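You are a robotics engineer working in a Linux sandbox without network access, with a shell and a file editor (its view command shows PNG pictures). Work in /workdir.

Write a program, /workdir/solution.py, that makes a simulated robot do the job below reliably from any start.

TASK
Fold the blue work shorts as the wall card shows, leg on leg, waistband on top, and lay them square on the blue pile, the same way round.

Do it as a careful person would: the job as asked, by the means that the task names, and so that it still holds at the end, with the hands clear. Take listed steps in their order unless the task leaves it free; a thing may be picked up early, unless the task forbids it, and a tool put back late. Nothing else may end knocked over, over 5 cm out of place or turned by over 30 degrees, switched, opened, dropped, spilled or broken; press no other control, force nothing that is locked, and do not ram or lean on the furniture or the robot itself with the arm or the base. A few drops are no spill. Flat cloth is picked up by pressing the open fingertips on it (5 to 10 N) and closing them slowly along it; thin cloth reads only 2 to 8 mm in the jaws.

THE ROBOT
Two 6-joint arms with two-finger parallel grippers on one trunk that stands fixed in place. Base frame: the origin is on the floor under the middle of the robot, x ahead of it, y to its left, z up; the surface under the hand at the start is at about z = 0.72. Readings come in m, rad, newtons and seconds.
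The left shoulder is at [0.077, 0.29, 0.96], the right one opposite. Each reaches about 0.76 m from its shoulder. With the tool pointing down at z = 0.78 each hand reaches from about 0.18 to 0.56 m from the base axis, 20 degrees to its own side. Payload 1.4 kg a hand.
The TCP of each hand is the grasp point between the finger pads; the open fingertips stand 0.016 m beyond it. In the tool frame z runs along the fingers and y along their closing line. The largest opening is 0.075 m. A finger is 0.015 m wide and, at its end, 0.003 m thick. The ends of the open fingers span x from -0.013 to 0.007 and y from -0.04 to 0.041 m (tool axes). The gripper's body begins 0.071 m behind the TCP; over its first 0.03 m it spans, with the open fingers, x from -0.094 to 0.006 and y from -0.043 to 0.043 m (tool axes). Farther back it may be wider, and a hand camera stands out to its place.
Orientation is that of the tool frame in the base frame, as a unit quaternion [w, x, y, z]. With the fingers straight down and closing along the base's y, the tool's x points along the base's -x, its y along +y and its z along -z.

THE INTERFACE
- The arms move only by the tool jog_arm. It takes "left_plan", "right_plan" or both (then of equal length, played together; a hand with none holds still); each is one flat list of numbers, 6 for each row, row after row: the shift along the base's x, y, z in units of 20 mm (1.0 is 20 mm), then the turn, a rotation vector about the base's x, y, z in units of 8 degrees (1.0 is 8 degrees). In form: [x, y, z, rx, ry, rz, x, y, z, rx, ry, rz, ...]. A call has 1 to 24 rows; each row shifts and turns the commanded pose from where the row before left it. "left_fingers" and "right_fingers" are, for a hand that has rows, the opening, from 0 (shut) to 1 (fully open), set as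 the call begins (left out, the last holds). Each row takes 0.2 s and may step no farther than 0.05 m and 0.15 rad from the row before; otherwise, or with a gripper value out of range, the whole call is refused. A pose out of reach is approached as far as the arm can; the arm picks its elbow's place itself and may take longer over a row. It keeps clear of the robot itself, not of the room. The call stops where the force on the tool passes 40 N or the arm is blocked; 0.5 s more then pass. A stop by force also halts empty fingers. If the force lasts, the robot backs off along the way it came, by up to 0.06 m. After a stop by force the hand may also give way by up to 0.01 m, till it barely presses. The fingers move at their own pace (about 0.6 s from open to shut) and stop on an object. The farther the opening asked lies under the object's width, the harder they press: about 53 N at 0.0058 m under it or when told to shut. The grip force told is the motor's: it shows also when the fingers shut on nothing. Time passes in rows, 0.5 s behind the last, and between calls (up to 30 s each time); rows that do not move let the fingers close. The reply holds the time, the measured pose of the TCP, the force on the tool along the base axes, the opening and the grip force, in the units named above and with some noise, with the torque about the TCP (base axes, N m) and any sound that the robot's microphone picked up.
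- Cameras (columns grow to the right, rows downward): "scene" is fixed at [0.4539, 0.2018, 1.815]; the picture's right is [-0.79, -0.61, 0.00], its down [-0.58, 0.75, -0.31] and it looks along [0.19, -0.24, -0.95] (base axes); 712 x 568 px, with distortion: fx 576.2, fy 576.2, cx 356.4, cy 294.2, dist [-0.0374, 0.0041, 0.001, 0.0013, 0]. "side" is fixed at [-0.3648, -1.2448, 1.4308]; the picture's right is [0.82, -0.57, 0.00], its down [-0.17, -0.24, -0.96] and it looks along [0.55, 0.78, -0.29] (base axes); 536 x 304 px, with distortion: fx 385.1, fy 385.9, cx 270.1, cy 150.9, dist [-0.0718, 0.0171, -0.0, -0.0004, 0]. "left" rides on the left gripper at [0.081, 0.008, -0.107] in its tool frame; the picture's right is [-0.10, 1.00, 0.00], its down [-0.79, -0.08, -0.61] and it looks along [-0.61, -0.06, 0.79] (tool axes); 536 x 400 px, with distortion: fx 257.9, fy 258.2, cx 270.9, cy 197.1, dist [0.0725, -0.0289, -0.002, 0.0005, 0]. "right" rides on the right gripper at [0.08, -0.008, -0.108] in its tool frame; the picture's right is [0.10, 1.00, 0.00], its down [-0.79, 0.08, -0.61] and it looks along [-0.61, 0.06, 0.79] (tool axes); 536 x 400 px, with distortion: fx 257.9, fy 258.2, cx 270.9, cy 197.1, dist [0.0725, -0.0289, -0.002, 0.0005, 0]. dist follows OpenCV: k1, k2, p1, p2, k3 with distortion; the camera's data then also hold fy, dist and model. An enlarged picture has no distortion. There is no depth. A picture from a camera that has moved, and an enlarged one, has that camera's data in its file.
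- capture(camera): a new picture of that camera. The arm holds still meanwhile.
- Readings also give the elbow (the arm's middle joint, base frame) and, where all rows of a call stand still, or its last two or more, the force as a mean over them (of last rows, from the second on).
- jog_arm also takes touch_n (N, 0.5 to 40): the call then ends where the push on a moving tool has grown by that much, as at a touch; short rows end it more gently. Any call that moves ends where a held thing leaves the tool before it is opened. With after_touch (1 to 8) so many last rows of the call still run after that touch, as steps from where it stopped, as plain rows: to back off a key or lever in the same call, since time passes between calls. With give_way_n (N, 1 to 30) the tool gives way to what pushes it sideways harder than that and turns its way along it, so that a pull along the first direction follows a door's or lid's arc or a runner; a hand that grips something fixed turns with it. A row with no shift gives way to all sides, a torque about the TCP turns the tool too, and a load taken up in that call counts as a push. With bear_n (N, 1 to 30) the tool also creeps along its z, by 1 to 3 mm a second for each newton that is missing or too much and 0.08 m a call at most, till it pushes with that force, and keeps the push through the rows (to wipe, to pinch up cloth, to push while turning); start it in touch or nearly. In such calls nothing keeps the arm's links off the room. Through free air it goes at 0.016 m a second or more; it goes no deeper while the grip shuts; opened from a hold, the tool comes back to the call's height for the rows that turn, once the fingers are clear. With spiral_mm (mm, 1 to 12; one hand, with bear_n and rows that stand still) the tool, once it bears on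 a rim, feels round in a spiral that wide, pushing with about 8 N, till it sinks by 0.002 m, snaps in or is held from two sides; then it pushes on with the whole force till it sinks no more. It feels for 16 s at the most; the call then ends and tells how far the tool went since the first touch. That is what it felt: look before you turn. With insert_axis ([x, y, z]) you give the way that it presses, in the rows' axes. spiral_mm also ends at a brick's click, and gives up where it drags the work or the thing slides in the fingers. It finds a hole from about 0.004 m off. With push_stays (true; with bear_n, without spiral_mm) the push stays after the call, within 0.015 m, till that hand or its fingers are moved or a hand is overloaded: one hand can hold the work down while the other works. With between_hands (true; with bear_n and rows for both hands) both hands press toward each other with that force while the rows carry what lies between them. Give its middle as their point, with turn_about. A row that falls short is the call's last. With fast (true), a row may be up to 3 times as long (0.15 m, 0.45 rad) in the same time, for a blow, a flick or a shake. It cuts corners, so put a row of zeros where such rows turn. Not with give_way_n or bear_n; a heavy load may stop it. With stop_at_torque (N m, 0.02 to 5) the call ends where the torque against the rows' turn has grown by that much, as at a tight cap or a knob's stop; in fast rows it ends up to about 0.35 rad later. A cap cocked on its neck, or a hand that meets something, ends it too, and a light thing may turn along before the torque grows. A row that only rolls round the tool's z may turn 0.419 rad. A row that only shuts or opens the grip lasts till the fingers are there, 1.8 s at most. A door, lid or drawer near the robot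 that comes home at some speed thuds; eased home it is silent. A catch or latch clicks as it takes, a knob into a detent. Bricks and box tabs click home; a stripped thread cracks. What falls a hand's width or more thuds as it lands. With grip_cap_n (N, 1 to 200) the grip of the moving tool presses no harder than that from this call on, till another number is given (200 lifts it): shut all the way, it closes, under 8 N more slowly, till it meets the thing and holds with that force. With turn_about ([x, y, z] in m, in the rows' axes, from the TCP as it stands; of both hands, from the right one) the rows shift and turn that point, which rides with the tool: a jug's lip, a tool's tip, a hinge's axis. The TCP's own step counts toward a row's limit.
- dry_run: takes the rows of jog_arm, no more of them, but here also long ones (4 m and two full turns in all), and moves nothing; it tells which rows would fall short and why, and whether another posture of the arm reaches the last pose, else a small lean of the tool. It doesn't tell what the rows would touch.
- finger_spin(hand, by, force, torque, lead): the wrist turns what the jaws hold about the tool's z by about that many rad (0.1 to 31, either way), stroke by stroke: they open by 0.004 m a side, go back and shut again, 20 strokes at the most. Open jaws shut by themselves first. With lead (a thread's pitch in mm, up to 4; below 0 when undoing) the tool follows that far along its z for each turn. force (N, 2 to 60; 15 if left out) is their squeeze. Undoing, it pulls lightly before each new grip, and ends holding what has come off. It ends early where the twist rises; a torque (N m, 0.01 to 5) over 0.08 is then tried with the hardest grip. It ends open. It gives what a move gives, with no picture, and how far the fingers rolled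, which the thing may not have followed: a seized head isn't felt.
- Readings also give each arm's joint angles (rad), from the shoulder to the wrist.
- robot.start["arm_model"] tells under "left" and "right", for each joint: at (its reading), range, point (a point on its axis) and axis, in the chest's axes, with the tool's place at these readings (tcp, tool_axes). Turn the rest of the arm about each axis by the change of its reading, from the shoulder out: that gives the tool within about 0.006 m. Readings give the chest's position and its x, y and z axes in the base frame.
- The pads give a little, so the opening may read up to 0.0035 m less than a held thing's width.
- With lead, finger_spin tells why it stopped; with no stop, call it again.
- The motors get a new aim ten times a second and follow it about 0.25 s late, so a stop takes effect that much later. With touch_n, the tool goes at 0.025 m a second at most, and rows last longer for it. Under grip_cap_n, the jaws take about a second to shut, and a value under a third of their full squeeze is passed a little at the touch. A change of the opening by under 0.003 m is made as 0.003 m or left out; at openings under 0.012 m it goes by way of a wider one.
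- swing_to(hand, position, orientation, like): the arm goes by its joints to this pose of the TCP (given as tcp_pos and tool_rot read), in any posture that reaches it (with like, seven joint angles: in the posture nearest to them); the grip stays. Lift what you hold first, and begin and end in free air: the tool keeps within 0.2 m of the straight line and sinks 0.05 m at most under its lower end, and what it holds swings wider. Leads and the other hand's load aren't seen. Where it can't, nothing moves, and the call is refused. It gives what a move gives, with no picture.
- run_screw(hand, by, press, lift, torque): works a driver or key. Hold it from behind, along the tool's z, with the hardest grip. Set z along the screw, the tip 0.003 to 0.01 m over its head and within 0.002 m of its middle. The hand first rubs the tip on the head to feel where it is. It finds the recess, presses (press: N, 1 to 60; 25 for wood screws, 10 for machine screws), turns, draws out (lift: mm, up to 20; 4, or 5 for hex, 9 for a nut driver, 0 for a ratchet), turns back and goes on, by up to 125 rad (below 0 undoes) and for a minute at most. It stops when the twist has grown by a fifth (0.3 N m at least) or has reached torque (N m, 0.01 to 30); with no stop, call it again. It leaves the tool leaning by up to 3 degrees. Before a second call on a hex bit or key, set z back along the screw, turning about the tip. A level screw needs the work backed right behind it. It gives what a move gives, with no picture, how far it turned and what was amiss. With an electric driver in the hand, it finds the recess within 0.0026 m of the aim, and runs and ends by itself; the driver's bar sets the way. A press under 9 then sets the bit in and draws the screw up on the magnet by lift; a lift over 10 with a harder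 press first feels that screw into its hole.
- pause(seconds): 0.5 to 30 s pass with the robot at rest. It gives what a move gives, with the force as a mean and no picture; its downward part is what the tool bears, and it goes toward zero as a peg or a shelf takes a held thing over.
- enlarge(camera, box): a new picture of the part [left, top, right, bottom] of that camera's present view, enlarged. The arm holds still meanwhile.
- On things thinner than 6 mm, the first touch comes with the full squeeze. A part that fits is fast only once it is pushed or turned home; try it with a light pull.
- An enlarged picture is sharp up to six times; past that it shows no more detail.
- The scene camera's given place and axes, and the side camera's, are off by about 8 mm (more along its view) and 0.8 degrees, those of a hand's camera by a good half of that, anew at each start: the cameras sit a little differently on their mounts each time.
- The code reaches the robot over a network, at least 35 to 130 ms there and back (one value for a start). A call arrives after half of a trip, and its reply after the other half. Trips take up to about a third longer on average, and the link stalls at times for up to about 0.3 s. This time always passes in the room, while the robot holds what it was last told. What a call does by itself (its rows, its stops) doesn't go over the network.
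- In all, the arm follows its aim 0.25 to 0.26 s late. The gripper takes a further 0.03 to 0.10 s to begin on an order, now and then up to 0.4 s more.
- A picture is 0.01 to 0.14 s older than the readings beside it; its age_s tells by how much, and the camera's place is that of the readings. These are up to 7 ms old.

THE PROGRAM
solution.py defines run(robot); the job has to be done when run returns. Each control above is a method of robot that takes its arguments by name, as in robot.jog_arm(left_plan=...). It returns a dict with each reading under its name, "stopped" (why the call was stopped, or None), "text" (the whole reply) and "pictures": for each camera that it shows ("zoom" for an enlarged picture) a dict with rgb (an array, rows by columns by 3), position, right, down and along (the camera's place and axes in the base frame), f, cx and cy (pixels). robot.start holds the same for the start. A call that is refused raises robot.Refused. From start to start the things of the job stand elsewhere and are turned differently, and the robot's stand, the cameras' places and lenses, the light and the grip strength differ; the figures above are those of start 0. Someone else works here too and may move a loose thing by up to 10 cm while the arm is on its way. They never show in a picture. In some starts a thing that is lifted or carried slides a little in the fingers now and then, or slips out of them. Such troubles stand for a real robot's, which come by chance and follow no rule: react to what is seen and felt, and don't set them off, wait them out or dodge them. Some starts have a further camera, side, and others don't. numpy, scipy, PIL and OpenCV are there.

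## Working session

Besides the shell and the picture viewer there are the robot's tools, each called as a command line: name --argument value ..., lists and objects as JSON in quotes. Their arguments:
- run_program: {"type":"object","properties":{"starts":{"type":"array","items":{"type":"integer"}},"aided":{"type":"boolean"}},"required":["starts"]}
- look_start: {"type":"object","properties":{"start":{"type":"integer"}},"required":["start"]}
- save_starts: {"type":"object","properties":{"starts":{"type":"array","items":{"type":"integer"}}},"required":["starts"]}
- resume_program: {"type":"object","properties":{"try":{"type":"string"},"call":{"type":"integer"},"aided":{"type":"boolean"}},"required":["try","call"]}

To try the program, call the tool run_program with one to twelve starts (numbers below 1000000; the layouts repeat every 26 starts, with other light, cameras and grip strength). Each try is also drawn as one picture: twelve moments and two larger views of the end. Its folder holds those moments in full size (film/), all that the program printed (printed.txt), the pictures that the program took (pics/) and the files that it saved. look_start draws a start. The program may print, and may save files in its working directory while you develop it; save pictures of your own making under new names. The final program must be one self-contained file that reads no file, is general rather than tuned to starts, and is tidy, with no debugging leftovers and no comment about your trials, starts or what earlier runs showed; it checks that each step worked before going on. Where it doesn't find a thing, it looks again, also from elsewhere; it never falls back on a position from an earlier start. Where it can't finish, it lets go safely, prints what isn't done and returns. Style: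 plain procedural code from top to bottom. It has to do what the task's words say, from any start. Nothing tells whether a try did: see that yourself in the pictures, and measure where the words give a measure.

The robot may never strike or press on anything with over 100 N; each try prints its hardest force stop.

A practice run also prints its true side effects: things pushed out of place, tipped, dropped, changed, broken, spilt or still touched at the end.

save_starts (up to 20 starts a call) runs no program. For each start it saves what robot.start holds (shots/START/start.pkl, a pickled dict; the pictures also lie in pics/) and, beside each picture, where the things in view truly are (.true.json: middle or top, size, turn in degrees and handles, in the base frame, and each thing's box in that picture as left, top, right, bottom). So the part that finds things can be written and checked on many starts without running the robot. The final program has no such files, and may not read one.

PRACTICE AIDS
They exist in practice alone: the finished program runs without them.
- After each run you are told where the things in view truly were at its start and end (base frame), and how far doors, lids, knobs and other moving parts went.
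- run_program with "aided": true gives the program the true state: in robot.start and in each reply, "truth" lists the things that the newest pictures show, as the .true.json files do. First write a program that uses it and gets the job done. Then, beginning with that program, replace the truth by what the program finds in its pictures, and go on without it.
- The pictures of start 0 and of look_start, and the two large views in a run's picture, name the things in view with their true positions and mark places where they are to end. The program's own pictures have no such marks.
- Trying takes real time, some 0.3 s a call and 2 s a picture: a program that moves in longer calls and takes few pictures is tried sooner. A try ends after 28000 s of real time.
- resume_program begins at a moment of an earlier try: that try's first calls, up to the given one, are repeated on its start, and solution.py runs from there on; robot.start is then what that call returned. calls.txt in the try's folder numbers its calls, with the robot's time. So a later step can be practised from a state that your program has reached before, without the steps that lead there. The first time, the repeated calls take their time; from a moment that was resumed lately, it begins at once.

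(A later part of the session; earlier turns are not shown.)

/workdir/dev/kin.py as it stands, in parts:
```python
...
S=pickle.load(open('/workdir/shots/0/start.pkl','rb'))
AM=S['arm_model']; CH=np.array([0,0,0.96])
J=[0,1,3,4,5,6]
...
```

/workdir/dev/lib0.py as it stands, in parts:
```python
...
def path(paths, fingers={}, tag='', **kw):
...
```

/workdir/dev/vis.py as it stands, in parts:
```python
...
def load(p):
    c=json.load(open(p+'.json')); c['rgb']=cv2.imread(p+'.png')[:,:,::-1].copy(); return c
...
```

run_program --starts '[8]' --aided true

```text
start 8: the program ran to its end; ended at 34 s after 32 calls; force stops 0; side effects: none; picture: runs/004_start8/film.png
truly, at the start (base frame, m): blue work shorts middle [0.447, -0.024, 0.723], its own corners (two of the hem, then the upper outer ends) [[0.211, 0.294, 0.726], [0.208, -0.34, 0.726], [0.688, -0.223, 0.727], [0.689, 0.169, 0.731]], the middle of its top edge [0.689, -0.025, 0.722], 100% lying open
truly, at the end (base frame, m): blue work shorts middle [0.449, -0.076, 0.727], its own corners (two of the hem, then the upper outer ends) [[0.468, 0.054, 0.745], [0.214, -0.33, 0.725], [0.684, -0.204, 0.726], [0.543, 0.106, 0.728]], the middle of its top edge [0.681, -0.005, 0.722], 65% lying open; folded blue work shorts middle [0.419, 0.497, 0.744], turned -86.0 degrees; folded blue work shorts middle [0.4, 0.496, 0.728], turned -89.0 degrees; door lever middle [-0.061, 0.766, 1.021], turned to -0.0 degrees (shut 0.0, open 40.0); parts bin middle [0.57, -0.57, 1.093], turned -90.0 degrees
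truly, parts that move: door lever turns from 0 (shut) to 40 (open) degrees: -0 at the start, -0 to -0 on the way, -0 at the end
e: [-0.4, 0.8, 0.0]
right_mean force: [-0.03, -0.19, -0.05]
right_wrist_torque: [0.0, 0.01, -0.04]
right_width: 0.0749
right_grasp_force: 0.1
right_joint angles: [-0.281, -0.222, 0.0, 1.941, 1.419, 1.58, -0.284]
right_elbow: [0.0229, -0.2891, 1.2179]
left joints allow a turn about the tool's z of: [2.269, -1.92]
chest position: [-0.0001, -0.0, 0.9601]
chest axes: [[1.0, 0.0, 0.0001], [0.0, 1.0, 0.0], [-0.0001, 0.0, 1.0]]
close        t=17.8 left p=[0.4235 0.2238 0.7369] err=[ 2.5 -9.9 -1.5] rot=[-2.6 -0.3  0.1] F=[0.3, -1.7, 9.6] w=0.0032 g=58.8 stop=None pics=[]
t: 17.8
left_tcp_pos: [0.4235, 0.2238, 0.7369]
left_tool_rot: [0.003, -0.001, 1.0, -0.023]
left_wrist_force: [0.3, -1.7, 9.6]
left_mean force: [0.01, -1.36, 9.24]
left_wrist_torque: [-0.06, -0.02, 0.02]
left_width: 0.0032
left_grasp_force: 58.8
left_joint angles: [0.168, 0.838, 0.0, 1.66, 0.632, 1.527, 0.168]
left_elbow: [0.2732, 0.264, 1.1371]
right_tcp_pos: [0.2215, -0.3611, 1.0006]
right_tool_rot: [0.001, -0.001, 1.0, -0.005]
right_wrist_force: [-0.6, 0.3, -1.1]
right_mean force: [-0.07, -0.06, -0.09]
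right_wrist_torque: [0.01, -0.01, 0.0]
right_width: 0.0749
right_grasp_force: 0.0
right_joint angles: [-0.281, -0.222, 0.0, 1.941, 1.419, 1.58, -0.284]
right_elbow: [0.0229, -0.2891, 1.2179]
left joints allow a turn about the tool's z of: [2.269, -1.92]
chest position: [-0.0001, -0.0001, 0.9601]
chest axes: [[1.0, 0.0, 0.0001], [0.0, 1.0, 0.0001], [-0.0001, -0.0001, 1.0]]
lift         t=19.6 left p=[0.4204 0.2118 0.7942] err=[ -0.6  -1.9 -24.2] rot=[-1.3  0.  -0. ] F=[3.7, -1.1, -2.7] w=0.0032 g=59.6 stop=None pics=[]
lift         t=22.5 left p=[0.4202 0.0649 0.9166] err=[ -0.8   1.2 -21.8] rot=[-0.7 -0.1 -0. ] F=[-8.3, 5.1, -3.7] w=0.0032 g=59.1 stop=None pics=[]
lift         t=23.9 left p=[0.4201 0.0178 0.9089] err=[ -0.9 154.1   0.5] rot=[-0.5  0.  -0. ] F=[-8.3, 5.8, -3.0] w=0.0032 g=59.0 stop=None pics=[]
over         t=26.7 left p=[ 0.4184 -0.1007  0.7722] err=[ -1.6 159.3   2.2] rot=[ 1.2 -0.1  0.3] F=[1.9, 0.3, -0.4] w=0.0032 g=58.8 stop=None pics=[]
open         t=28.6 left p=[ 0.4192 -0.1059  0.7742] err=[ -0.8 154.1   4.2] rot=[-0.3 -0.4  0.3] F=[-0.3, 0.8, 0.5] w=0.0746 g=0.0 stop=None pics=[]
up           t=29.7 left p=[ 0.416  -0.0762  0.8664] err=[ -4.  153.8  -3.6] rot=[0.3 0.2 0.1] F=[3.0, -4.2, -1.9] w=0.0746 g=0.1 stop=None pics=[]
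park         t=33.7 left p=[0.25   0.5535 1.0001] err=[  0.  153.5   0.1] rot=[ 0.  -0.5  0.3] F=[-3.2, -4.5, -2.1] w=0.0746 g=0.0 stop=None pics=[]
```

```bash
cd /workdir; d=$(ls -d runs/* | tail -1); cat $d/printed.txt; ls $d/pics | grep png
```

```text
zero         t=0.8 left p=[0.3089 0.1265 1.0013] err=[0.  0.2 0. ] rot=[0.  0.  0.1] F=[-0.1, 1.1, 0.0] w=0.0749 g=0.0 stop=None pics=[]
t: 0.8
left_tcp_pos: [0.3089, 0.1265, 1.0013]
left_tool_rot: [-0.001, 0.001, 1.0, -0.002]
left_wrist_force: [-0.1, 1.1, 0.0]
left_mean force: [0.01, 0.0, 0.09]
left_wrist_torque: [0.02, -0.01, -0.02]
left_width: 0.0749
left_grasp_force: 0.0
left_joint angles: [0.534, 0.267, 0.0, 1.438, 1.438, 1.567, 0.531]
left_elbow: [0.137, 0.254, 1.2151]
right_tcp_pos: [0.3662, -0.1448, 0.9324]
right_tool_rot: [0.0, -0.002, 1.0, 0.002]
right_wrist_force: [-0.5, 0.2, -0.3]
right_mean force: [0.23, 0.49, 0.04]
right_wrist_torque: [-0.04, 0.0, 0.05]
right_width: 0.0749
right_grasp_force: 0.2
right_joint angles: [0.415, 0.438, 0.0, 1.477, 1.225, 1.567, 0.414]
right_elbow: [0.181, -0.247, 1.199]
left joints allow a turn about the tool's z of: [2.793, -1.571]
chest position: [-0.0, -0.0, 0.9601]
chest axes: [[1.0, 0.0, 0.0], [0.0, 1.0, 0.0], [0.0, 0.0, 1.0]]
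zero         t=1.6 left p=[0.3089 0.1265 1.0013] err=[0.  0.2 0. ] rot=[0.  0.  0.1] F=[-0.5, 0.4, 0.0] w=0.0749 g=0.1 stop=None pics=[]
zero         t=2.3 left p=[0.3089 0.1265 1.0013] err=[0.  0.2 0. ] rot=[0.  0.  0.1] F=[-0.1, -0.9, 0.0] w=0.0749 g=0.1 stop=None pics=[]
park         t=4.3 right p=[ 0.2217 -0.361   1.0004] err=[ 1.7 -1.   0.4] rot=[-0.5  0.   0.1] F=[1.6, -0.3, 0.9] w=0.0749 g=0.0 stop=None pics=[]
above        t=6.2 left p=[0.4174 0.2334 0.7908] err=[-2.6 -1.6  0.8] rot=[-0.1  0.3 -0.1] F=[-4.0, 0.8, 0.0] w=0.0749 g=0.1 stop=None pics=[]
zero         t=7.4 left p=[0.4174 0.2338 0.7908] err=[-2.6 -1.2  0.8] rot=[-0.   0.3 -0. ] F=[-2.3, -0.4, 0.3] w=0.0749 g=0.0 stop=None pics=[]
touch        t=10.7 left p=[0.421  0.2337 0.7384] err=[ 1.  -1.3 28.4] rot=[-0.2 -0.5 -0.1] F=[1.5, 0.3, 1.2] w=0.0749 g=0.0 stop=stopped in row 7 (left hand): the force on the tool changed by as much as was asked; the commanded pose now lies on the row's line, as far along as the tool got pics=[]
t: 10.7
left_tcp_pos: [0.421, 0.2337, 0.7384]
left_tool_rot: [0.004, 0.001, 1.0, -0.002]
left_wrist_force: [1.5, 0.3, 1.2]
left_wrist_torque: [-0.05, 0.02, 0.01]
left_width: 0.0749
left_grasp_force: 0.0
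left_joint angles: [0.161, 0.824, 0.0, 1.674, 0.635, 1.569, 0.159]
left_elbow: [0.2708, 0.2661, 1.1391]
right_tcp_pos: [0.2215, -0.3611, 1.0006]
right_tool_rot: [0.001, -0.001, 1.0, -0.005]
right_wrist_force: [0.0, 0.0, 0.4]
right_wrist_torque: [0.01, 0.01, 0.02]
right_width: 0.0749
right_grasp_force: 0.1
right_joint angles: [-0.281, -0.222, 0.0, 1.941, 1.419, 1.58, -0.284]
right_elbow: [0.0229, -0.2891, 1.2179]
left joints allow a turn about the tool's z of: [2.269, -1.92]
chest position: [-0.0, -0.0, 0.9601]
chest axes: [[1.0, 0.0, 0.0], [0.0, 1.0, 0.0], [0.0, 0.0, 1.0]]
stopped in row 7 (left hand): the force on the tool changed by as much as was asked; the commanded pose now lies on the row's line, as far along as the tool got
zero         t=11.6 left p=[0.421  0.2337 0.7384] err=[0. 0. 0.] rot=[-0.2 -0.5 -0.1] F=[1.9, -0.1, 1.4] w=0.0749 g=0.0 stop=None pics=[]
bear         t=13.2 left p=[0.4213 0.234  0.7372] err=[ 0.3  0.3 -1.2] rot=[-0.5 -0.1 -0.2] F=[-1.1, 0.8, 5.8] w=0.0749 g=0.1 stop=None pics=[]
t: 13.2
left_tcp_pos: [0.4213, 0.234, 0.7372]
left_tool_rot: [0.001, 0.002, 1.0, -0.004]
left_wrist_force: [-1.1, 0.8, 5.8]
left_mean force: [-2.71, 0.53, 4.9]
left_wrist_torque: [-0.18, 0.01, 0.04]
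left_width: 0.0749
left_grasp_force: 0.1
left_joint angles: [0.159, 0.833, 0.0, 1.667, 0.641, 1.564, 0.157]
left_elbow: [0.2722, 0.266, 1.1383]
right_tcp_pos: [0.2214, -0.3611, 1.0006]
right_tool_rot: [0.001, -0.001, 1.0, -0.005]
right_wrist_force: [-0.4, 0.8, 0.0]
right_mean force: [-0.03, -0.19, -0.05]
right_wrist_torque: [0.0, 0.01, -0.04]
right_width: 0.0749
right_grasp_force: 0.1
right_joint angles: [-0.281, -0.222, 0.0, 1.941, 1.419, 1.58, -0.284]
right_elbow: [0.0229, -0.2891, 1.2179]
left joints allow a turn about the tool's z of: [2.269, -1.92]
chest position: [-0.0001, -0.0, 0.9601]
chest axes: [[1.0, 0.0, 0.0001], [0.0, 1.0, 0.0], [-0.0001, 0.0, 1.0]]
close        t=17.8 left p=[0.4235 0.2238 0.7369] err=[ 2.5 -9.9 -1.5] rot=[-2.6 -0.3  0.1] F=[0.3, -1.7, 9.6] w=0.0032 g=58.8 stop=None pics=[]
t: 17.8
left_tcp_pos: [0.4235, 0.2238, 0.7369]
left_tool_rot: [0.003, -0.001, 1.0, -0.023]
left_wrist_force: [0.3, -1.7, 9.6]
left_mean force: [0.01, -1.36, 9.24]
left_wrist_torque: [-0.06, -0.02, 0.02]
left_width: 0.0032
left_grasp_force: 58.8
left_joint angles: [0.168, 0.838, 0.0, 1.66, 0.632, 1.527, 0.168]
left_elbow: [0.2732, 0.264, 1.1371]
right_tcp_pos: [0.2215, -0.3611, 1.0006]
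right_tool_rot: [0.001, -0.001, 1.0, -0.005]
right_wrist_force: [-0.6, 0.3, -1.1]
right_mean force: [-0.07, -0.06, -0.09]
right_wrist_torque: [0.01, -0.01, 0.0]
right_width: 0.0749
right_grasp_force: 0.0
right_joint angles: [-0.281, -0.222, 0.0, 1.941, 1.419, 1.58, -0.284]
right_elbow: [0.0229, -0.2891, 1.2179]
left joints allow a turn about the tool's z of: [2.269, -1.92]
chest position: [-0.0001, -0.0001, 0.9601]
chest axes: [[1.0, 0.0, 0.0001], [0.0, 1.0, 0.0001], [-0.0001, -0.0001, 1.0]]
lift         t=19.6 left p=[0.4204 0.2118 0.7942] err=[ -0.6  -1.9 -24.2] rot=[-1.3  0.  -0. ] F=[3.7, -1.1, -2.7] w=0.0032 g=59.6 stop=None pics=[]
lift         t=22.5 left p=[0.4202 0.0649 0.9166] err=[ -0.8   1.2 -21.8] rot=[-0.7 -0.1 -0. ] F=[-8.3, 5.1, -3.7] w=0.0032 g=59.1 stop=None pics=[]
lift         t=23.9 left p=[0.4201 0.0178 0.9089] err=[ -0.9 154.1   0.5] rot=[-0.5  0.  -0. ] F=[-8.3, 5.8, -3.0] w=0.0032 g=59.0 stop=None pics=[]
over         t=26.7 left p=[ 0.4184 -0.1007  0.7722] err=[ -1.6 159.3   2.2] rot=[ 1.2 -0.1  0.3] F=[1.9, 0.3, -0.4] w=0.0032 g=58.8 stop=None pics=[]
open         t=28.6 left p=[ 0.4192 -0.1059  0.7742] err=[ -0.8 154.1   4.2] rot=[-0.3 -0.4  0.3] F=[-0.3, 0.8, 0.5] w=0.0746 g=0.0 stop=None pics=[]
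up           t=29.7 left p=[ 0.416  -0.0762  0.8664] err=[ -4.  153.8  -3.6] rot=[0.3 0.2 0.1] F=[3.0, -4.2, -1.9] w=0.0746 g=0.1 stop=None pics=[]
park         t=33.7 left p=[0.25   0.5535 1.0001] err=[  0.  153.5   0.1] rot=[ 0.  -0.5  0.3] F=[-3.2, -4.5, -2.1] w=0.0746 g=0.0 stop=None pics=[]
000_left.png
000_right.png
000_scene.png
000_side.png
012_left.png
015_left.png
017_left.png
018_scene.png
019_zoom.png
021_left.png
022_scene.png
023_zoom.png
025_left.png
026_scene.png
027_zoom.png
029_left.png
030_scene.png
035_scene.png
036_zoom.png
```

```bash
cd /workdir; cat > dev/sheet.py <<'EOF'
import sys,glob,cv2,numpy as np,os
# usage: sheet.py run pattern[,pattern] cols width [from] [to]
run=glob.glob(f'/workdir/runs/{int(sys.argv[1]):03d}_*')[0]
pats=sys.argv[2].split(','); cols=int(sys.argv[3]); w=int(sys.argv[4])
lo=int(sys.argv[5]) if len(sys.argv)>5 else 1; hi=int(sys.argv[6]) if len(sys.argv)>6 else 9999
fs=[f for f in sorted(glob.glob(run+'/pics/*.png')) if any(p in os.path.basename(f) for p in pats) and lo<=int(os.path.basename(f).split('_')[0])<=hi]
h=int(w*0.76); ims=[]
for f in fs:
    im=cv2.imread(f); s=min(w/im.shape[1],h/im.shape[0]); im=cv2.resize(im,None,fx=s,fy=s,interpolation=cv2.INTER_AREA)
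    im=(255*(im/255.)**0.75).astype('u1')
    o=np.zeros((h,w,3),'u1'); o[:im.shape[0],:im.shape[1]]=im[:h,:w]; cv2.putText(o,os.path.basename(f)[:-4],(3,14),0,0.5,(0,255,255),1); ims.append(o)
while len(ims)%cols: ims.append(np.zeros((h,w,3),'u1'))
cv2.imwrite('/workdir/out/a.png',np.vstack([np.hstack(ims[j:j+cols]) for j in range(0,len(ims),cols)]))
EOF
python3 dev/sheet.py 4 _ 4 450; cat runs/004_start8/calls.txt | tail -18
```

```text
15 19.7 s capture
16 19.8 s enlarge
17 22.5 s jog_arm
18 22.6 s capture
19 22.6 s capture
20 22.7 s enlarge
21 23.9 s jog_arm
22 23.9 s capture
23 24.0 s capture
24 24.1 s enlarge
25 26.7 s jog_arm
26 26.7 s capture
27 26.8 s capture
28 28.6 s jog_arm
29 29.7 s jog_arm
30 33.7 s jog_arm
31 33.8 s capture
32 33.9 s enlarge
```

View /workdir/out/a.png

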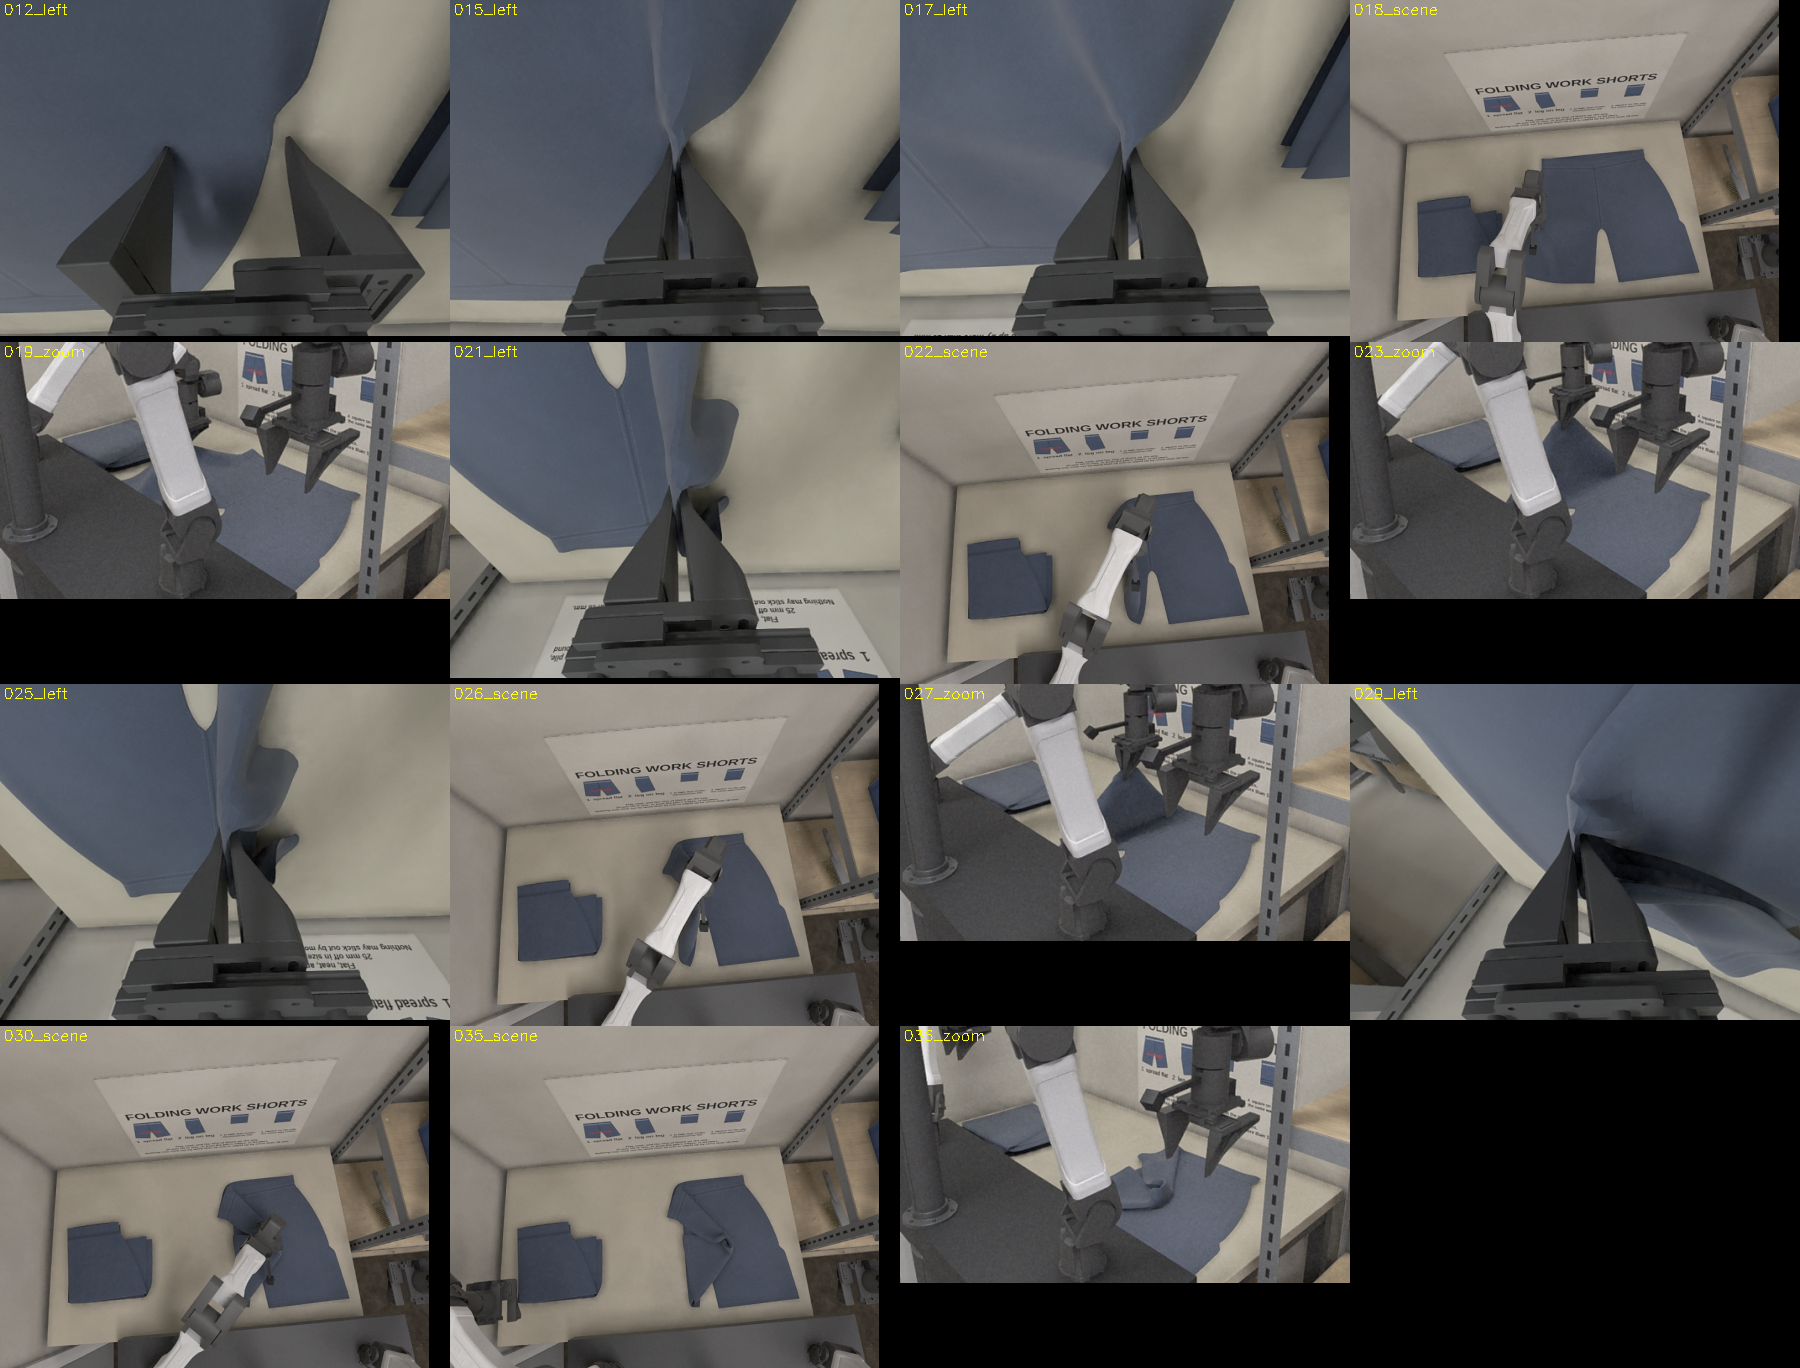

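```bash
which gcc g++ cc clang tcc rustc go node java; python3 -m pip list 2>/dev/null; python3 --version; cd /workdir; python3 - <<'EOF'
import cv2,numpy as np
a=cv2.imread('runs/004_start8/pics/035_scene.png')[230:530,300:620]
b=cv2.imread('runs/004_start8/pics/021_left.png')
c=cv2.imread('runs/004_start8/pics/036_zoom.png')
f=lambda im:(255*(cv2.resize(im,None,fx=480/im.shape[0],fy=480/im.shape[0],interpolation=cv2.INTER_CUBIC)/255.)**0.7).astype('u1')
cv2.imwrite('out/a.png',np.hstack([f(a),f(b),f(c[:,150:450])]))
EOF
```

```text
Python 3.13.15which: no gcc in (/usr/local/sbin:/usr/local/bin:/usr/sbin:/usr/bin:/sbin:/bin)
which: no g++ in (/usr/local/sbin:/usr/local/bin:/usr/sbin:/usr/bin:/sbin:/bin)
which: no cc in (/usr/local/sbin:/usr/local/bin:/usr/sbin:/usr/bin:/sbin:/bin)
which: no clang in (/usr/local/sbin:/usr/local/bin:/usr/sbin:/usr/bin:/sbin:/bin)
which: no tcc in (/usr/local/sbin:/usr/local/bin:/usr/sbin:/usr/bin:/sbin:/bin)
which: no rustc in (/usr/local/sbin:/usr/local/bin:/usr/sbin:/usr/bin:/sbin:/bin)
which: no go in (/usr/local/sbin:/usr/local/bin:/usr/sbin:/usr/bin:/sbin:/bin)
which: no node in (/usr/local/sbin:/usr/local/bin:/usr/sbin:/usr/bin:/sbin:/bin)
which: no java in (/usr/local/sbin:/usr/local/bin:/usr/sbin:/usr/bin:/sbin:/bin)
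```

View /workdir/out/a.png

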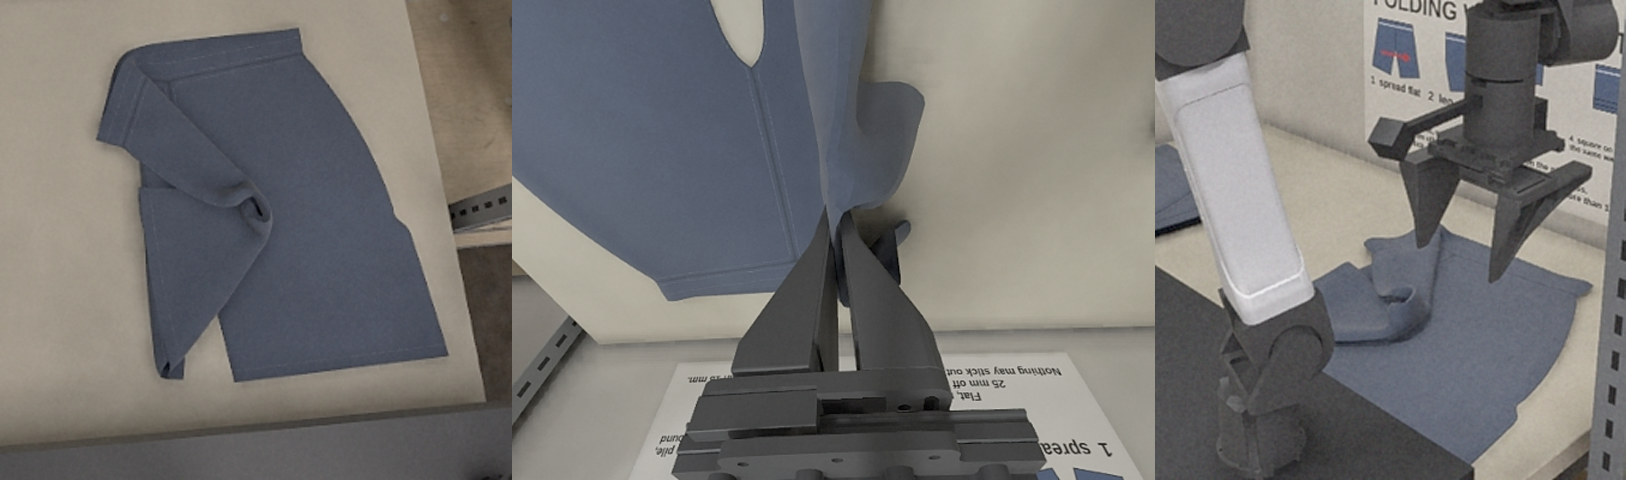

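```bash
cd /workdir; cat > dev/lib0.py <<'EOF'
import numpy as np, cv2, time
from scipy.spatial.transform import Rotation as Rot
np.set_printoptions(precision=3, suppress=True, linewidth=200)
DOWN = np.diag([-1., 1, -1])
G = {}
J = [0,1,3,4,5,6]
BASE = {'left': np.array([0.06,0.3]), 'right': np.array([0.06,-0.3])}
ZT = 0.72
def rv(v): return Rot.from_rotvec(v).as_matrix()
def rod(a,t):
    K=np.array([[0,-a[2],a[1]],[a[2],0,-a[0]],[-a[1],a[0],0]])
    return np.eye(3)+np.sin(t)*K+(1-np.cos(t))*K@K
def fk(h,q):
    m=G['am'][h]; R=np.eye(3); t=np.array([0,0,0.96]); pts=[];ax=[]
    for k,j in enumerate(J):
        a=np.array(m['axis'][j]);a=a/np.linalg.norm(a); p=np.array(m['point'][j])
        pts.append(R@p+t); ax.append(R@a)
        Rj=rod(a,q[k]-m['at'][j])
        t=t+R@(p-Rj@p); R=R@Rj
    return R@np.array(m['tcp'])+t, R@np.array(m['tool_axes']).T, np.array(pts), np.array(ax)
def ik(h,P,T,q0=None,it=50):
    m=G['am'][h]; lo,hi=np.array(m['range'])[J].T
    hi=hi.copy(); hi[2]=2.75
    q=np.array(m['at'])[J] if q0 is None else np.array(q0)
    for i in range(it):
        p,R,pts,ax=fk(h,q)
        e=np.r_[P-p,0.2*Rot.from_matrix(T@R.T).as_rotvec()]
        if np.linalg.norm(e)<3e-4: break
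        Jm=np.vstack([np.cross(ax,p-pts).T,0.2*ax.T])
        dq=Jm.T@np.linalg.solve(Jm@Jm.T+1e-4*np.eye(6),e)
        dq*=min(1,0.4/np.abs(dq).max())
        q=np.clip(q+dq,lo,hi)
    return q,np.linalg.norm(e)
def ori(yaw, tilt=0, tdir=None):
    tdir = yaw if tdir is None else tdir
    a = np.array([np.sin(np.radians(tdir)), -np.cos(np.radians(tdir)), 0])
    return rv(a*np.radians(tilt)) @ rv([0, 0, np.radians(yaw)]) @ DOWN
def tip(p,R):
    "pose whose fingertip end lies at p"
    return np.array(p)-0.016*R[:,2], R
def meas(h, r=None):
    r = r or G['r']; w, x, y, z = r[h+'_tool_rot']
    return np.array(r[h+'_tcp_pos']), Rot.from_quat([x, y, z, w]).as_matrix()
def init(robot):
    G['robot'] = robot; G['r'] = robot.start
    if 'arm_model' in robot.start: G['am']=robot.start['arm_model']
    else: G['am']=AM0
    if 'left_tcp_pos' not in robot.start: G['r']=robot.pause(seconds=0.5)
    G['cmd'] = {h: meas(h) for h in ('left', 'right')}
def show(tag, hs):
    r = G['r']
    for h in hs:
        p, R = meas(h); c, C = G['cmd'][h]
        print(f"{tag:8s} t={r['t']:.1f} {h[0]} p={p} e={((p-c)*1000).round()} r={np.degrees(Rot.from_matrix(R@C.T).as_rotvec()).round()} F={r[h+'_wrist_force']} w={r[h+'_width']}")
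    extra=[l for l in r['text'].split('\n') if not l.startswith(('t:','left','right','chest'))]
    if extra: print('   >>',extra)
    return extra
def path(paths, fingers={}, tag='', **kw):
    n = len(next(iter(paths.values())))
    for h,ps in paths.items():
        q=np.array(G['r'][h+'_joint angles'])[J]
        for k,(p,R) in enumerate(ps):
            q,e=ik(h,p,R,q)
            if e>0.002: print('   !! unreachable',tag,h,k,p,round(e,3),q); break
    for a in range(0, n, 24):
        args = dict(kw)
        for h, ps in paths.items():
            rows = []; p0, R0 = G['cmd'][h]
            for p, R in ps[a:a+24]:
                rows += list((p-p0)/0.02) + list(np.degrees(Rot.from_matrix(R@R0.T).as_rotvec())/8)
                p0, R0 = p, R
            args[h+'_plan'] = [float(x) for x in rows]; G['cmd'][h] = (np.array(p0), R0)
            if h in fingers: args[h+'_fingers'] = fingers[h]
        G['r'] = G['robot'].jog_arm(**args)
        ex=show(tag, paths)
        if G['r']['stopped'] or any('short' in x for x in ex):
            for h in paths: G['cmd'][h]=meas(h)
            break
    return G['r']
def go(goals, step=0.04, fingers={}, tag='', n=1, **kw):
    for h, (p, R) in goals.items():
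        p0, R0 = G['cmd'][h]
        n = max(n, int(np.ceil(np.linalg.norm(np.array(p)-p0)/step)), int(np.ceil(Rot.from_matrix(R@R0.T).magnitude()/0.14)))
    paths = {}
    for h, (p, R) in goals.items():
        p0, R0 = G['cmd'][h]; w = Rot.from_matrix(R@R0.T).as_rotvec()
        paths[h] = [(p0+(np.array(p)-p0)*k/n, rv(w*k/n)@R0) for k in range(1, n+1)]
    return path(paths, fingers, tag, **kw)
def rel(hs, d, **kw):
    hs = [hs] if isinstance(hs,str) else hs
    return go({h: (G['cmd'][h][0]+np.array(d), G['cmd'][h][1]) for h in hs}, **kw)
def snap(*cams):
    for c in cams: G['robot'].capture(camera=c)
LR=['left','right']
PARK={'left':([0.22,0.45,1.0],ori(20)),'right':([0.2,-0.36,1.0],ori(0))}
def truth():
    r=G['robot'].capture(camera='scene')
    for t in r.get('truth',[]):
        if 'shorts' in t['name']: print({k:v for k,v in t.items() if k not in('corners','box')})
    return r.get('truth')
def rot2(a): return rv([0,0,np.radians(a)])
EOF
python3 - <<'EOF'
import pickle
s=pickle.load(open('/workdir/shots/8/start.pkl','rb'))
open('/workdir/dev/lib0.py','a').write('AM0='+repr(s['arm_model'])+'\n')
EOF
cat > dev/e2.py <<'EOF'
def run(robot):
    init(robot)
    P={'left':np.array([0.36,0.15,ZT]),'right':np.array([0.36,-0.2,ZT])}
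    go({h:tip(P[h]+[0,0,0.03],ori(0)) for h in LR},tag='above')
    rel(LR,[0,0,-0.04],step=0.01,tag='press')
    c=np.array([0.42,-0.024,0])
    c0={h:G['cmd'][h] for h in LR}
    for a0,a1 in ((0,20),(20,45)):
        path({h:[(c+rot2(a)@(c0[h][0]-c),rot2(a)@c0[h][1]) for a in np.arange(a0+2.5,a1+0.1,2.5)] for h in LR},tag='turn')
        truth()
    rel(LR,[0,0,0.08],tag='up')
    go(PARK,tag='park')
    truth()
EOF
cat dev/lib0.py dev/e2.py > solution.py
```

```text
(no output)
```

run_program --starts '[8]' --aided true

```text
start 8: the program ran to its end; ended at 12 s after 9 calls; force stops 0; side effects: none; picture: runs/005_start8/film.png
truly, at the start (base frame, m): blue work shorts middle [0.447, -0.024, 0.723], its own corners (two of the hem, then the upper outer ends) [[0.211, 0.294, 0.726], [0.208, -0.34, 0.726], [0.688, -0.223, 0.727], [0.689, 0.169, 0.731]], the middle of its top edge [0.689, -0.025, 0.722], 100% lying open
truly, at the end (base frame, m): blue work shorts middle [0.438, -0.041, 0.723], its own corners (two of the hem, then the upper outer ends) [[0.112, 0.098, 0.653], [0.482, -0.405, 0.701], [0.731, -0.093, 0.725], [0.529, 0.245, 0.729]], the middle of its top edge [0.632, 0.079, 0.722], 94% lying open; folded blue work shorts middle [0.419, 0.497, 0.744], turned -86.0 degrees; folded blue work shorts middle [0.4, 0.496, 0.728], turned -89.0 degrees; door lever middle [-0.061, 0.766, 1.021], turned to -0.0 degrees (shut 0.0, open 40.0); parts bin middle [0.57, -0.57, 1.093], turned -90.0 degrees
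truly, parts that move: door lever turns from 0 (shut) to 40 (open) degrees: -0 at the start, -0 to -0 on the way, -0 at the end
=[ 2. -1.  3.] r=[-0. -0. -0.] F=[-2.2, 0.7, 0.6] w=0.0749
above    t=2.0 r p=[ 0.361 -0.199  0.769] e=[1. 1. 3.] r=[ 0. -0.  0.] F=[0.9, 0.9, 0.9] w=0.0749
press    t=3.6 l p=[0.362 0.149 0.737] e=[ 2. -1. 11.] r=[-0. -0. -0.] F=[-3.4, 1.8, 7.1] w=0.0749
press    t=3.6 r p=[ 0.361 -0.199  0.738] e=[ 2.  1. 12.] r=[ 0. -0.  0.] F=[-2.0, -0.6, 7.9] w=0.0749
turn     t=5.8 l p=[0.325 0.12  0.738] e=[21.  1. 12.] r=[ 1. -4. -1.] F=[5.5, -0.7, 8.4] w=0.0749
turn     t=5.8 r p=[ 0.408 -0.214  0.739] e=[-16.  -4.  13.] r=[-1.  3. -1.] F=[-7.9, -1.4, 8.1] w=0.0749
{'name': 'blue work shorts', 'centre': [0.445, -0.031, 0.722], 'top_z': 0.737, 'own_corners': [[0.156, 0.234, 0.725], [0.297, -0.388, 0.723], [0.707, -0.184, 0.725], [0.64, 0.205, 0.73]], 'lies_open': 0.98, 'neck': [0.677, 0.013, 0.722]}
{'name': 'folded blue work shorts', 'centre': [0.419, 0.497, 0.744], 'size': [0.317, 0.278, 0.016], 'yaw': -86.0, 'tilt': 0, 'foot_top_z': [0.736, 0.752]}
{'name': 'folded blue work shorts', 'centre': [0.4, 0.496, 0.728], 'size': [0.317, 0.278, 0.016], 'yaw': -89.0, 'tilt': 0, 'foot_top_z': [0.717, 0.738]}
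turn     t=8.5 l p=[0.267 0.059 0.738] e=[12.  2. 12.] r=[ 1. -2. -1.] F=[1.9, 5.6, 13.1] w=0.0749
turn     t=8.5 r p=[ 0.496 -0.199  0.739] e=[-6. -8. 13.] r=[-2.  1. -1.] F=[-6.9, -1.4, 4.4] w=0.0749
{'name': 'blue work shorts', 'centre': [0.438, -0.041, 0.723], 'top_z': 0.754, 'own_corners': [[0.11, 0.1, 0.656], [0.481, -0.406, 0.705], [0.731, -0.094, 0.725], [0.529, 0.245, 0.73]], 'lies_open': 0.94, 'neck': [0.632, 0.079, 0.722]}
up       t=9.6 l p=[0.255 0.059 0.804] e=[-0.  3. -2.] r=[ 1. -0. -0.] F=[-0.1, 0.5, -2.6] w=0.0749
up       t=9.6 r p=[ 0.501 -0.194  0.803] e=[-1. -3. -3.] r=[-1.  0. -0.] F=[2.5, 0.7, -1.3] w=0.0749
park     t=12.4 l p=[0.221 0.45  0.998] e=[ 1. -0. -2.] r=[ 0. -0.  0.] F=[-2.9, -2.6, -2.9] w=0.0749
park     t=12.4 r p=[ 0.199 -0.36   0.997] e=[-1.  0. -3.] r=[0. 0. 0.] F=[2.1, -0.5, 1.9] w=0.0749
{'name': 'blue work shorts', 'centre': [0.438, -0.041, 0.723], 'top_z': 0.751, 'own_corners': [[0.112, 0.098, 0.653], [0.482, -0.405, 0.701], [0.731, -0.093, 0.725], [0.529, 0.245, 0.729]], 'lies_open': 0.94, 'neck': [0.632, 0.079, 0.722]}
{'name': 'folded blue work shorts', 'centre': [0.419, 0.497, 0.744], 'size': [0.317, 0.278, 0.016], 'yaw': -86.0, 'tilt': 0, 'foot_top_z': [0.736, 0.752]}
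{'name': 'folded blue work shorts', 'centre': [0.4, 0.496, 0.728], 'size': [0.317, 0.278, 0.016], 'yaw': -89.0, 'tilt': 0, 'foot_top_z': [0.717, 0.738]}
```

```bash
cd /workdir; python3 dev/sheet.py 5 scene 3 600
```

```text
(no output)
```

View /workdir/out/a.png

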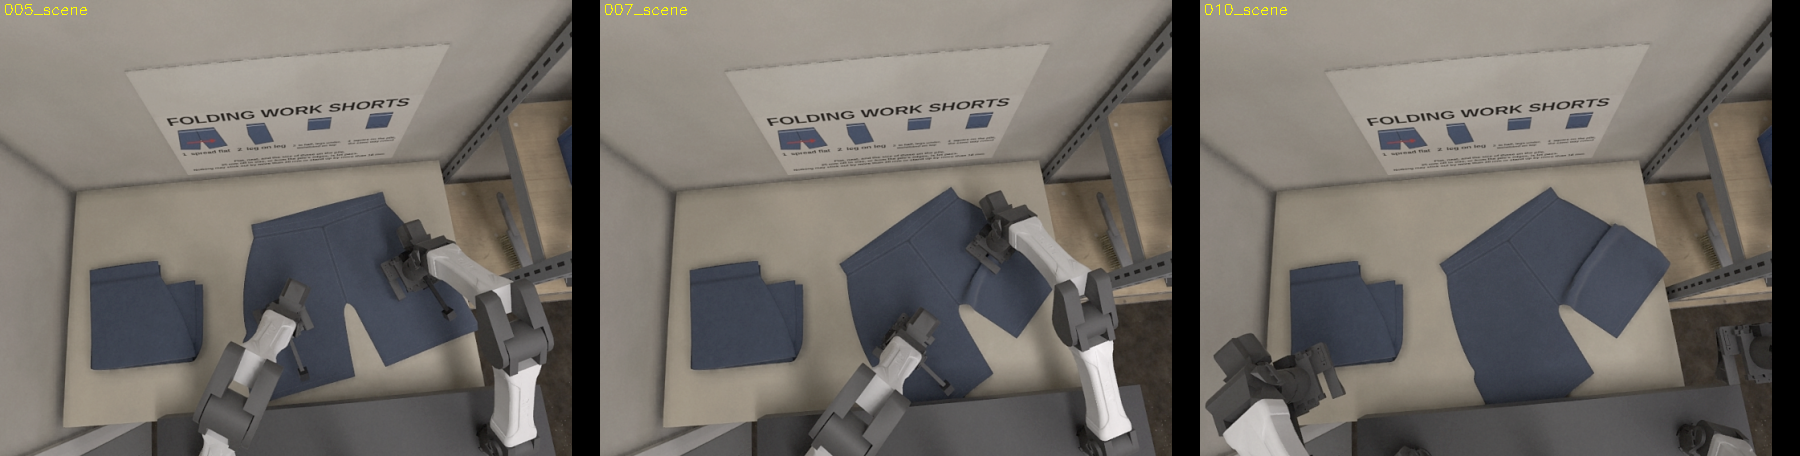

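```bash
cd /workdir; cat >> dev/lib0.py <<'EOF'
def polar(h,p):
    d=np.array(p[:2])-BASE[h]; return np.hypot(*d), np.degrees(np.arctan2(d[1],d[0]))
def poke(h,p):
    r,az=polar(h,p)
    return tip(p,ori(az,np.clip((r-0.44)/0.0042,0,42)))
def frame(tr):
    t=[t for t in tr if 'own_corners' in t][0]; c=np.array(t['own_corners'])
    d=c[3]-c[2]; th=np.degrees(np.arctan2(-d[0],d[1]))
    w=(c[2]+c[3])/2; H=w-rot2(th)@[0.479,0,0]; H[2]=ZT
    return H,th
def W(H,th,u,v,z=0): return H+rot2(th)@[u,v,z]
def hold(hs,n,**kw): return rel(hs,[0,0,0],n=n,**kw)
EOF
cat > dev/e3.py <<'EOF'
def run(robot):
    init(robot)
    H,th=frame(robot.start['truth'])
    M={'left':(0.38,0.18),'right':(0.06,-0.22)}
    K0=W(H,th,0.185,0); K1=np.array([0.455,K0[1]-0.02,ZT])
    def at(s,h,z):
        a=th+(90-th)*s
        K=K0+(K1-K0)*np.array([s**3,s,0])+np.sin(np.pi*s)*np.array([0,0.04,0])
        return poke(h,W(K,a,M[h][0]-0.185,M[h][1],z))
    go({h:at(0,h,0.04) for h in LR},tag='above',fingers={'left':0,'right':0})
    go({h:at(0,h,-0.012) for h in LR},step=0.012,tag='press')
    for s0,s1 in ((0,.5),(.5,1)):
        path({h:[at(s,h,-0.012) for s in np.linspace(s0,s1,13)[1:]] for h in LR},tag='turn')
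        truth()
    rel(LR,[0,0,0.08],tag='up')
    go(PARK,tag='park')
    truth()
EOF
sed -i "s/if 'shorts' in t\['name'\]: print/if 'own_corners' in t: print/" dev/lib0.py
cat dev/lib0.py dev/e3.py > solution.py
```

```text
(no output)
```

run_program --starts '[8]' --aided true

```text
start 8: the program ran to its end; ended at 15 s after 9 calls; force stops 0; side effects: none; picture: runs/006_start8/film.png
truly, at the start (base frame, m): blue work shorts middle [0.447, -0.024, 0.723], its own corners (two of the hem, then the upper outer ends) [[0.211, 0.294, 0.726], [0.208, -0.34, 0.726], [0.688, -0.223, 0.727], [0.689, 0.169, 0.731]], the middle of its top edge [0.689, -0.025, 0.722], 100% lying open
truly, at the end (base frame, m): blue work shorts middle [0.464, 0.03, 0.724], its own corners (two of the hem, then the upper outer ends) [[0.102, -0.043, 0.694], [0.772, -0.24, 0.723], [0.683, 0.226, 0.725], [0.292, 0.266, 0.73]], the middle of its top edge [0.486, 0.246, 0.722], 93% lying open; folded blue work shorts middle [0.419, 0.497, 0.744], turned -86.0 degrees; folded blue work shorts middle [0.4, 0.496, 0.728], turned -89.0 degrees; door lever middle [-0.061, 0.766, 1.021], turned to -0.0 degrees (shut 0.0, open 40.0); parts bin middle [0.57, -0.57, 1.093], turned -90.0 degrees
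truly, parts that move: door lever turns from 0 (shut) to 40 (open) degrees: -0 at the start, -0 to -0 on the way, -0 at the end
above    t=2.5 l p=[0.582 0.155 0.777] e=[-2. -0.  3.] r=[0. 0. 0.] F=[3.9, -1.5, -1.1] w=0.0
above    t=2.5 r p=[ 0.271 -0.244  0.778] e=[2. 2. 2.] r=[-0. -0.  0.] F=[0.2, 1.2, 1.3] w=0.0
press    t=4.1 l p=[0.587 0.154 0.737] e=[ 4. -2. 15.] r=[-0. -1.  0.] F=[-6.7, 2.2, 5.9] w=0.0
press    t=4.1 r p=[ 0.27  -0.245  0.737] e=[ 1.  1. 13.] r=[-0. -0.  0.] F=[-2.6, -1.3, 16.1] w=0.0
turn     t=7.1 l p=[0.441 0.261 0.738] e=[28. -8. 14.] r=[-2. -6.  0.] F=[5.1, -2.1, 5.3] w=0.0
turn     t=7.1 r p=[ 0.455 -0.237  0.737] e=[-14.   3.  13.] r=[1. 3. 0.] F=[-2.1, 0.0, 4.2] w=0.0
{'name': 'blue work shorts', 'centre': [0.453, 0.044, 0.723], 'top_z': 0.758, 'own_corners': [[0.139, 0.267, 0.725], [0.461, -0.351, 0.723], [0.745, 0.007, 0.726], [0.519, 0.329, 0.73]], 'lies_open': 0.93, 'neck': [0.631, 0.17, 0.722]}
turn     t=10.2 l p=[0.297 0.155 0.737] e=[22.  6. 13.] r=[ 2. -5.  0.] F=[2.0, 2.8, 11.3] w=0.0
turn     t=10.2 r p=[ 0.673 -0.172  0.737] e=[ 8.  2. 17.] r=[ 1. -2. -0.] F=[-8.3, -2.3, 4.3] w=0.0
{'name': 'blue work shorts', 'centre': [0.465, 0.03, 0.723], 'top_z': 0.759, 'own_corners': [[0.104, -0.043, 0.691], [0.772, -0.24, 0.723], [0.685, 0.225, 0.725], [0.294, 0.267, 0.73]], 'lies_open': 0.93, 'neck': [0.487, 0.246, 0.722]}
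up       t=11.2 l p=[0.275 0.151 0.802] e=[ 0.  2. -2.] r=[ 1. -0. -0.] F=[-1.1, 0.9, -1.3] w=0.0
up       t=11.2 r p=[ 0.663 -0.174  0.796] e=[-2. -0. -4.] r=[ 0.  0. -0.] F=[-2.2, -0.3, -0.2] w=0.0
park     t=14.6 l p=[0.221 0.449 0.999] e=[ 1. -1. -1.] r=[ 0. -0. -0.] F=[-1.2, -0.9, -0.9] w=0.0
park     t=14.6 r p=[ 0.201 -0.358  0.999] e=[ 1.  2. -1.] r=[ 0. -0.  0.] F=[-1.2, 0.5, -1.8] w=0.0
{'name': 'blue work shorts', 'centre': [0.464, 0.03, 0.724], 'top_z': 0.763, 'own_corners': [[0.102, -0.043, 0.694], [0.772, -0.24, 0.723], [0.683, 0.226, 0.725], [0.292, 0.266, 0.73]], 'lies_open': 0.93, 'neck': [0.486, 0.246, 0.722]}
```

```bash
cd /workdir; python3 dev/sheet.py 6 scene 3 600
```

```text
(no output)
```

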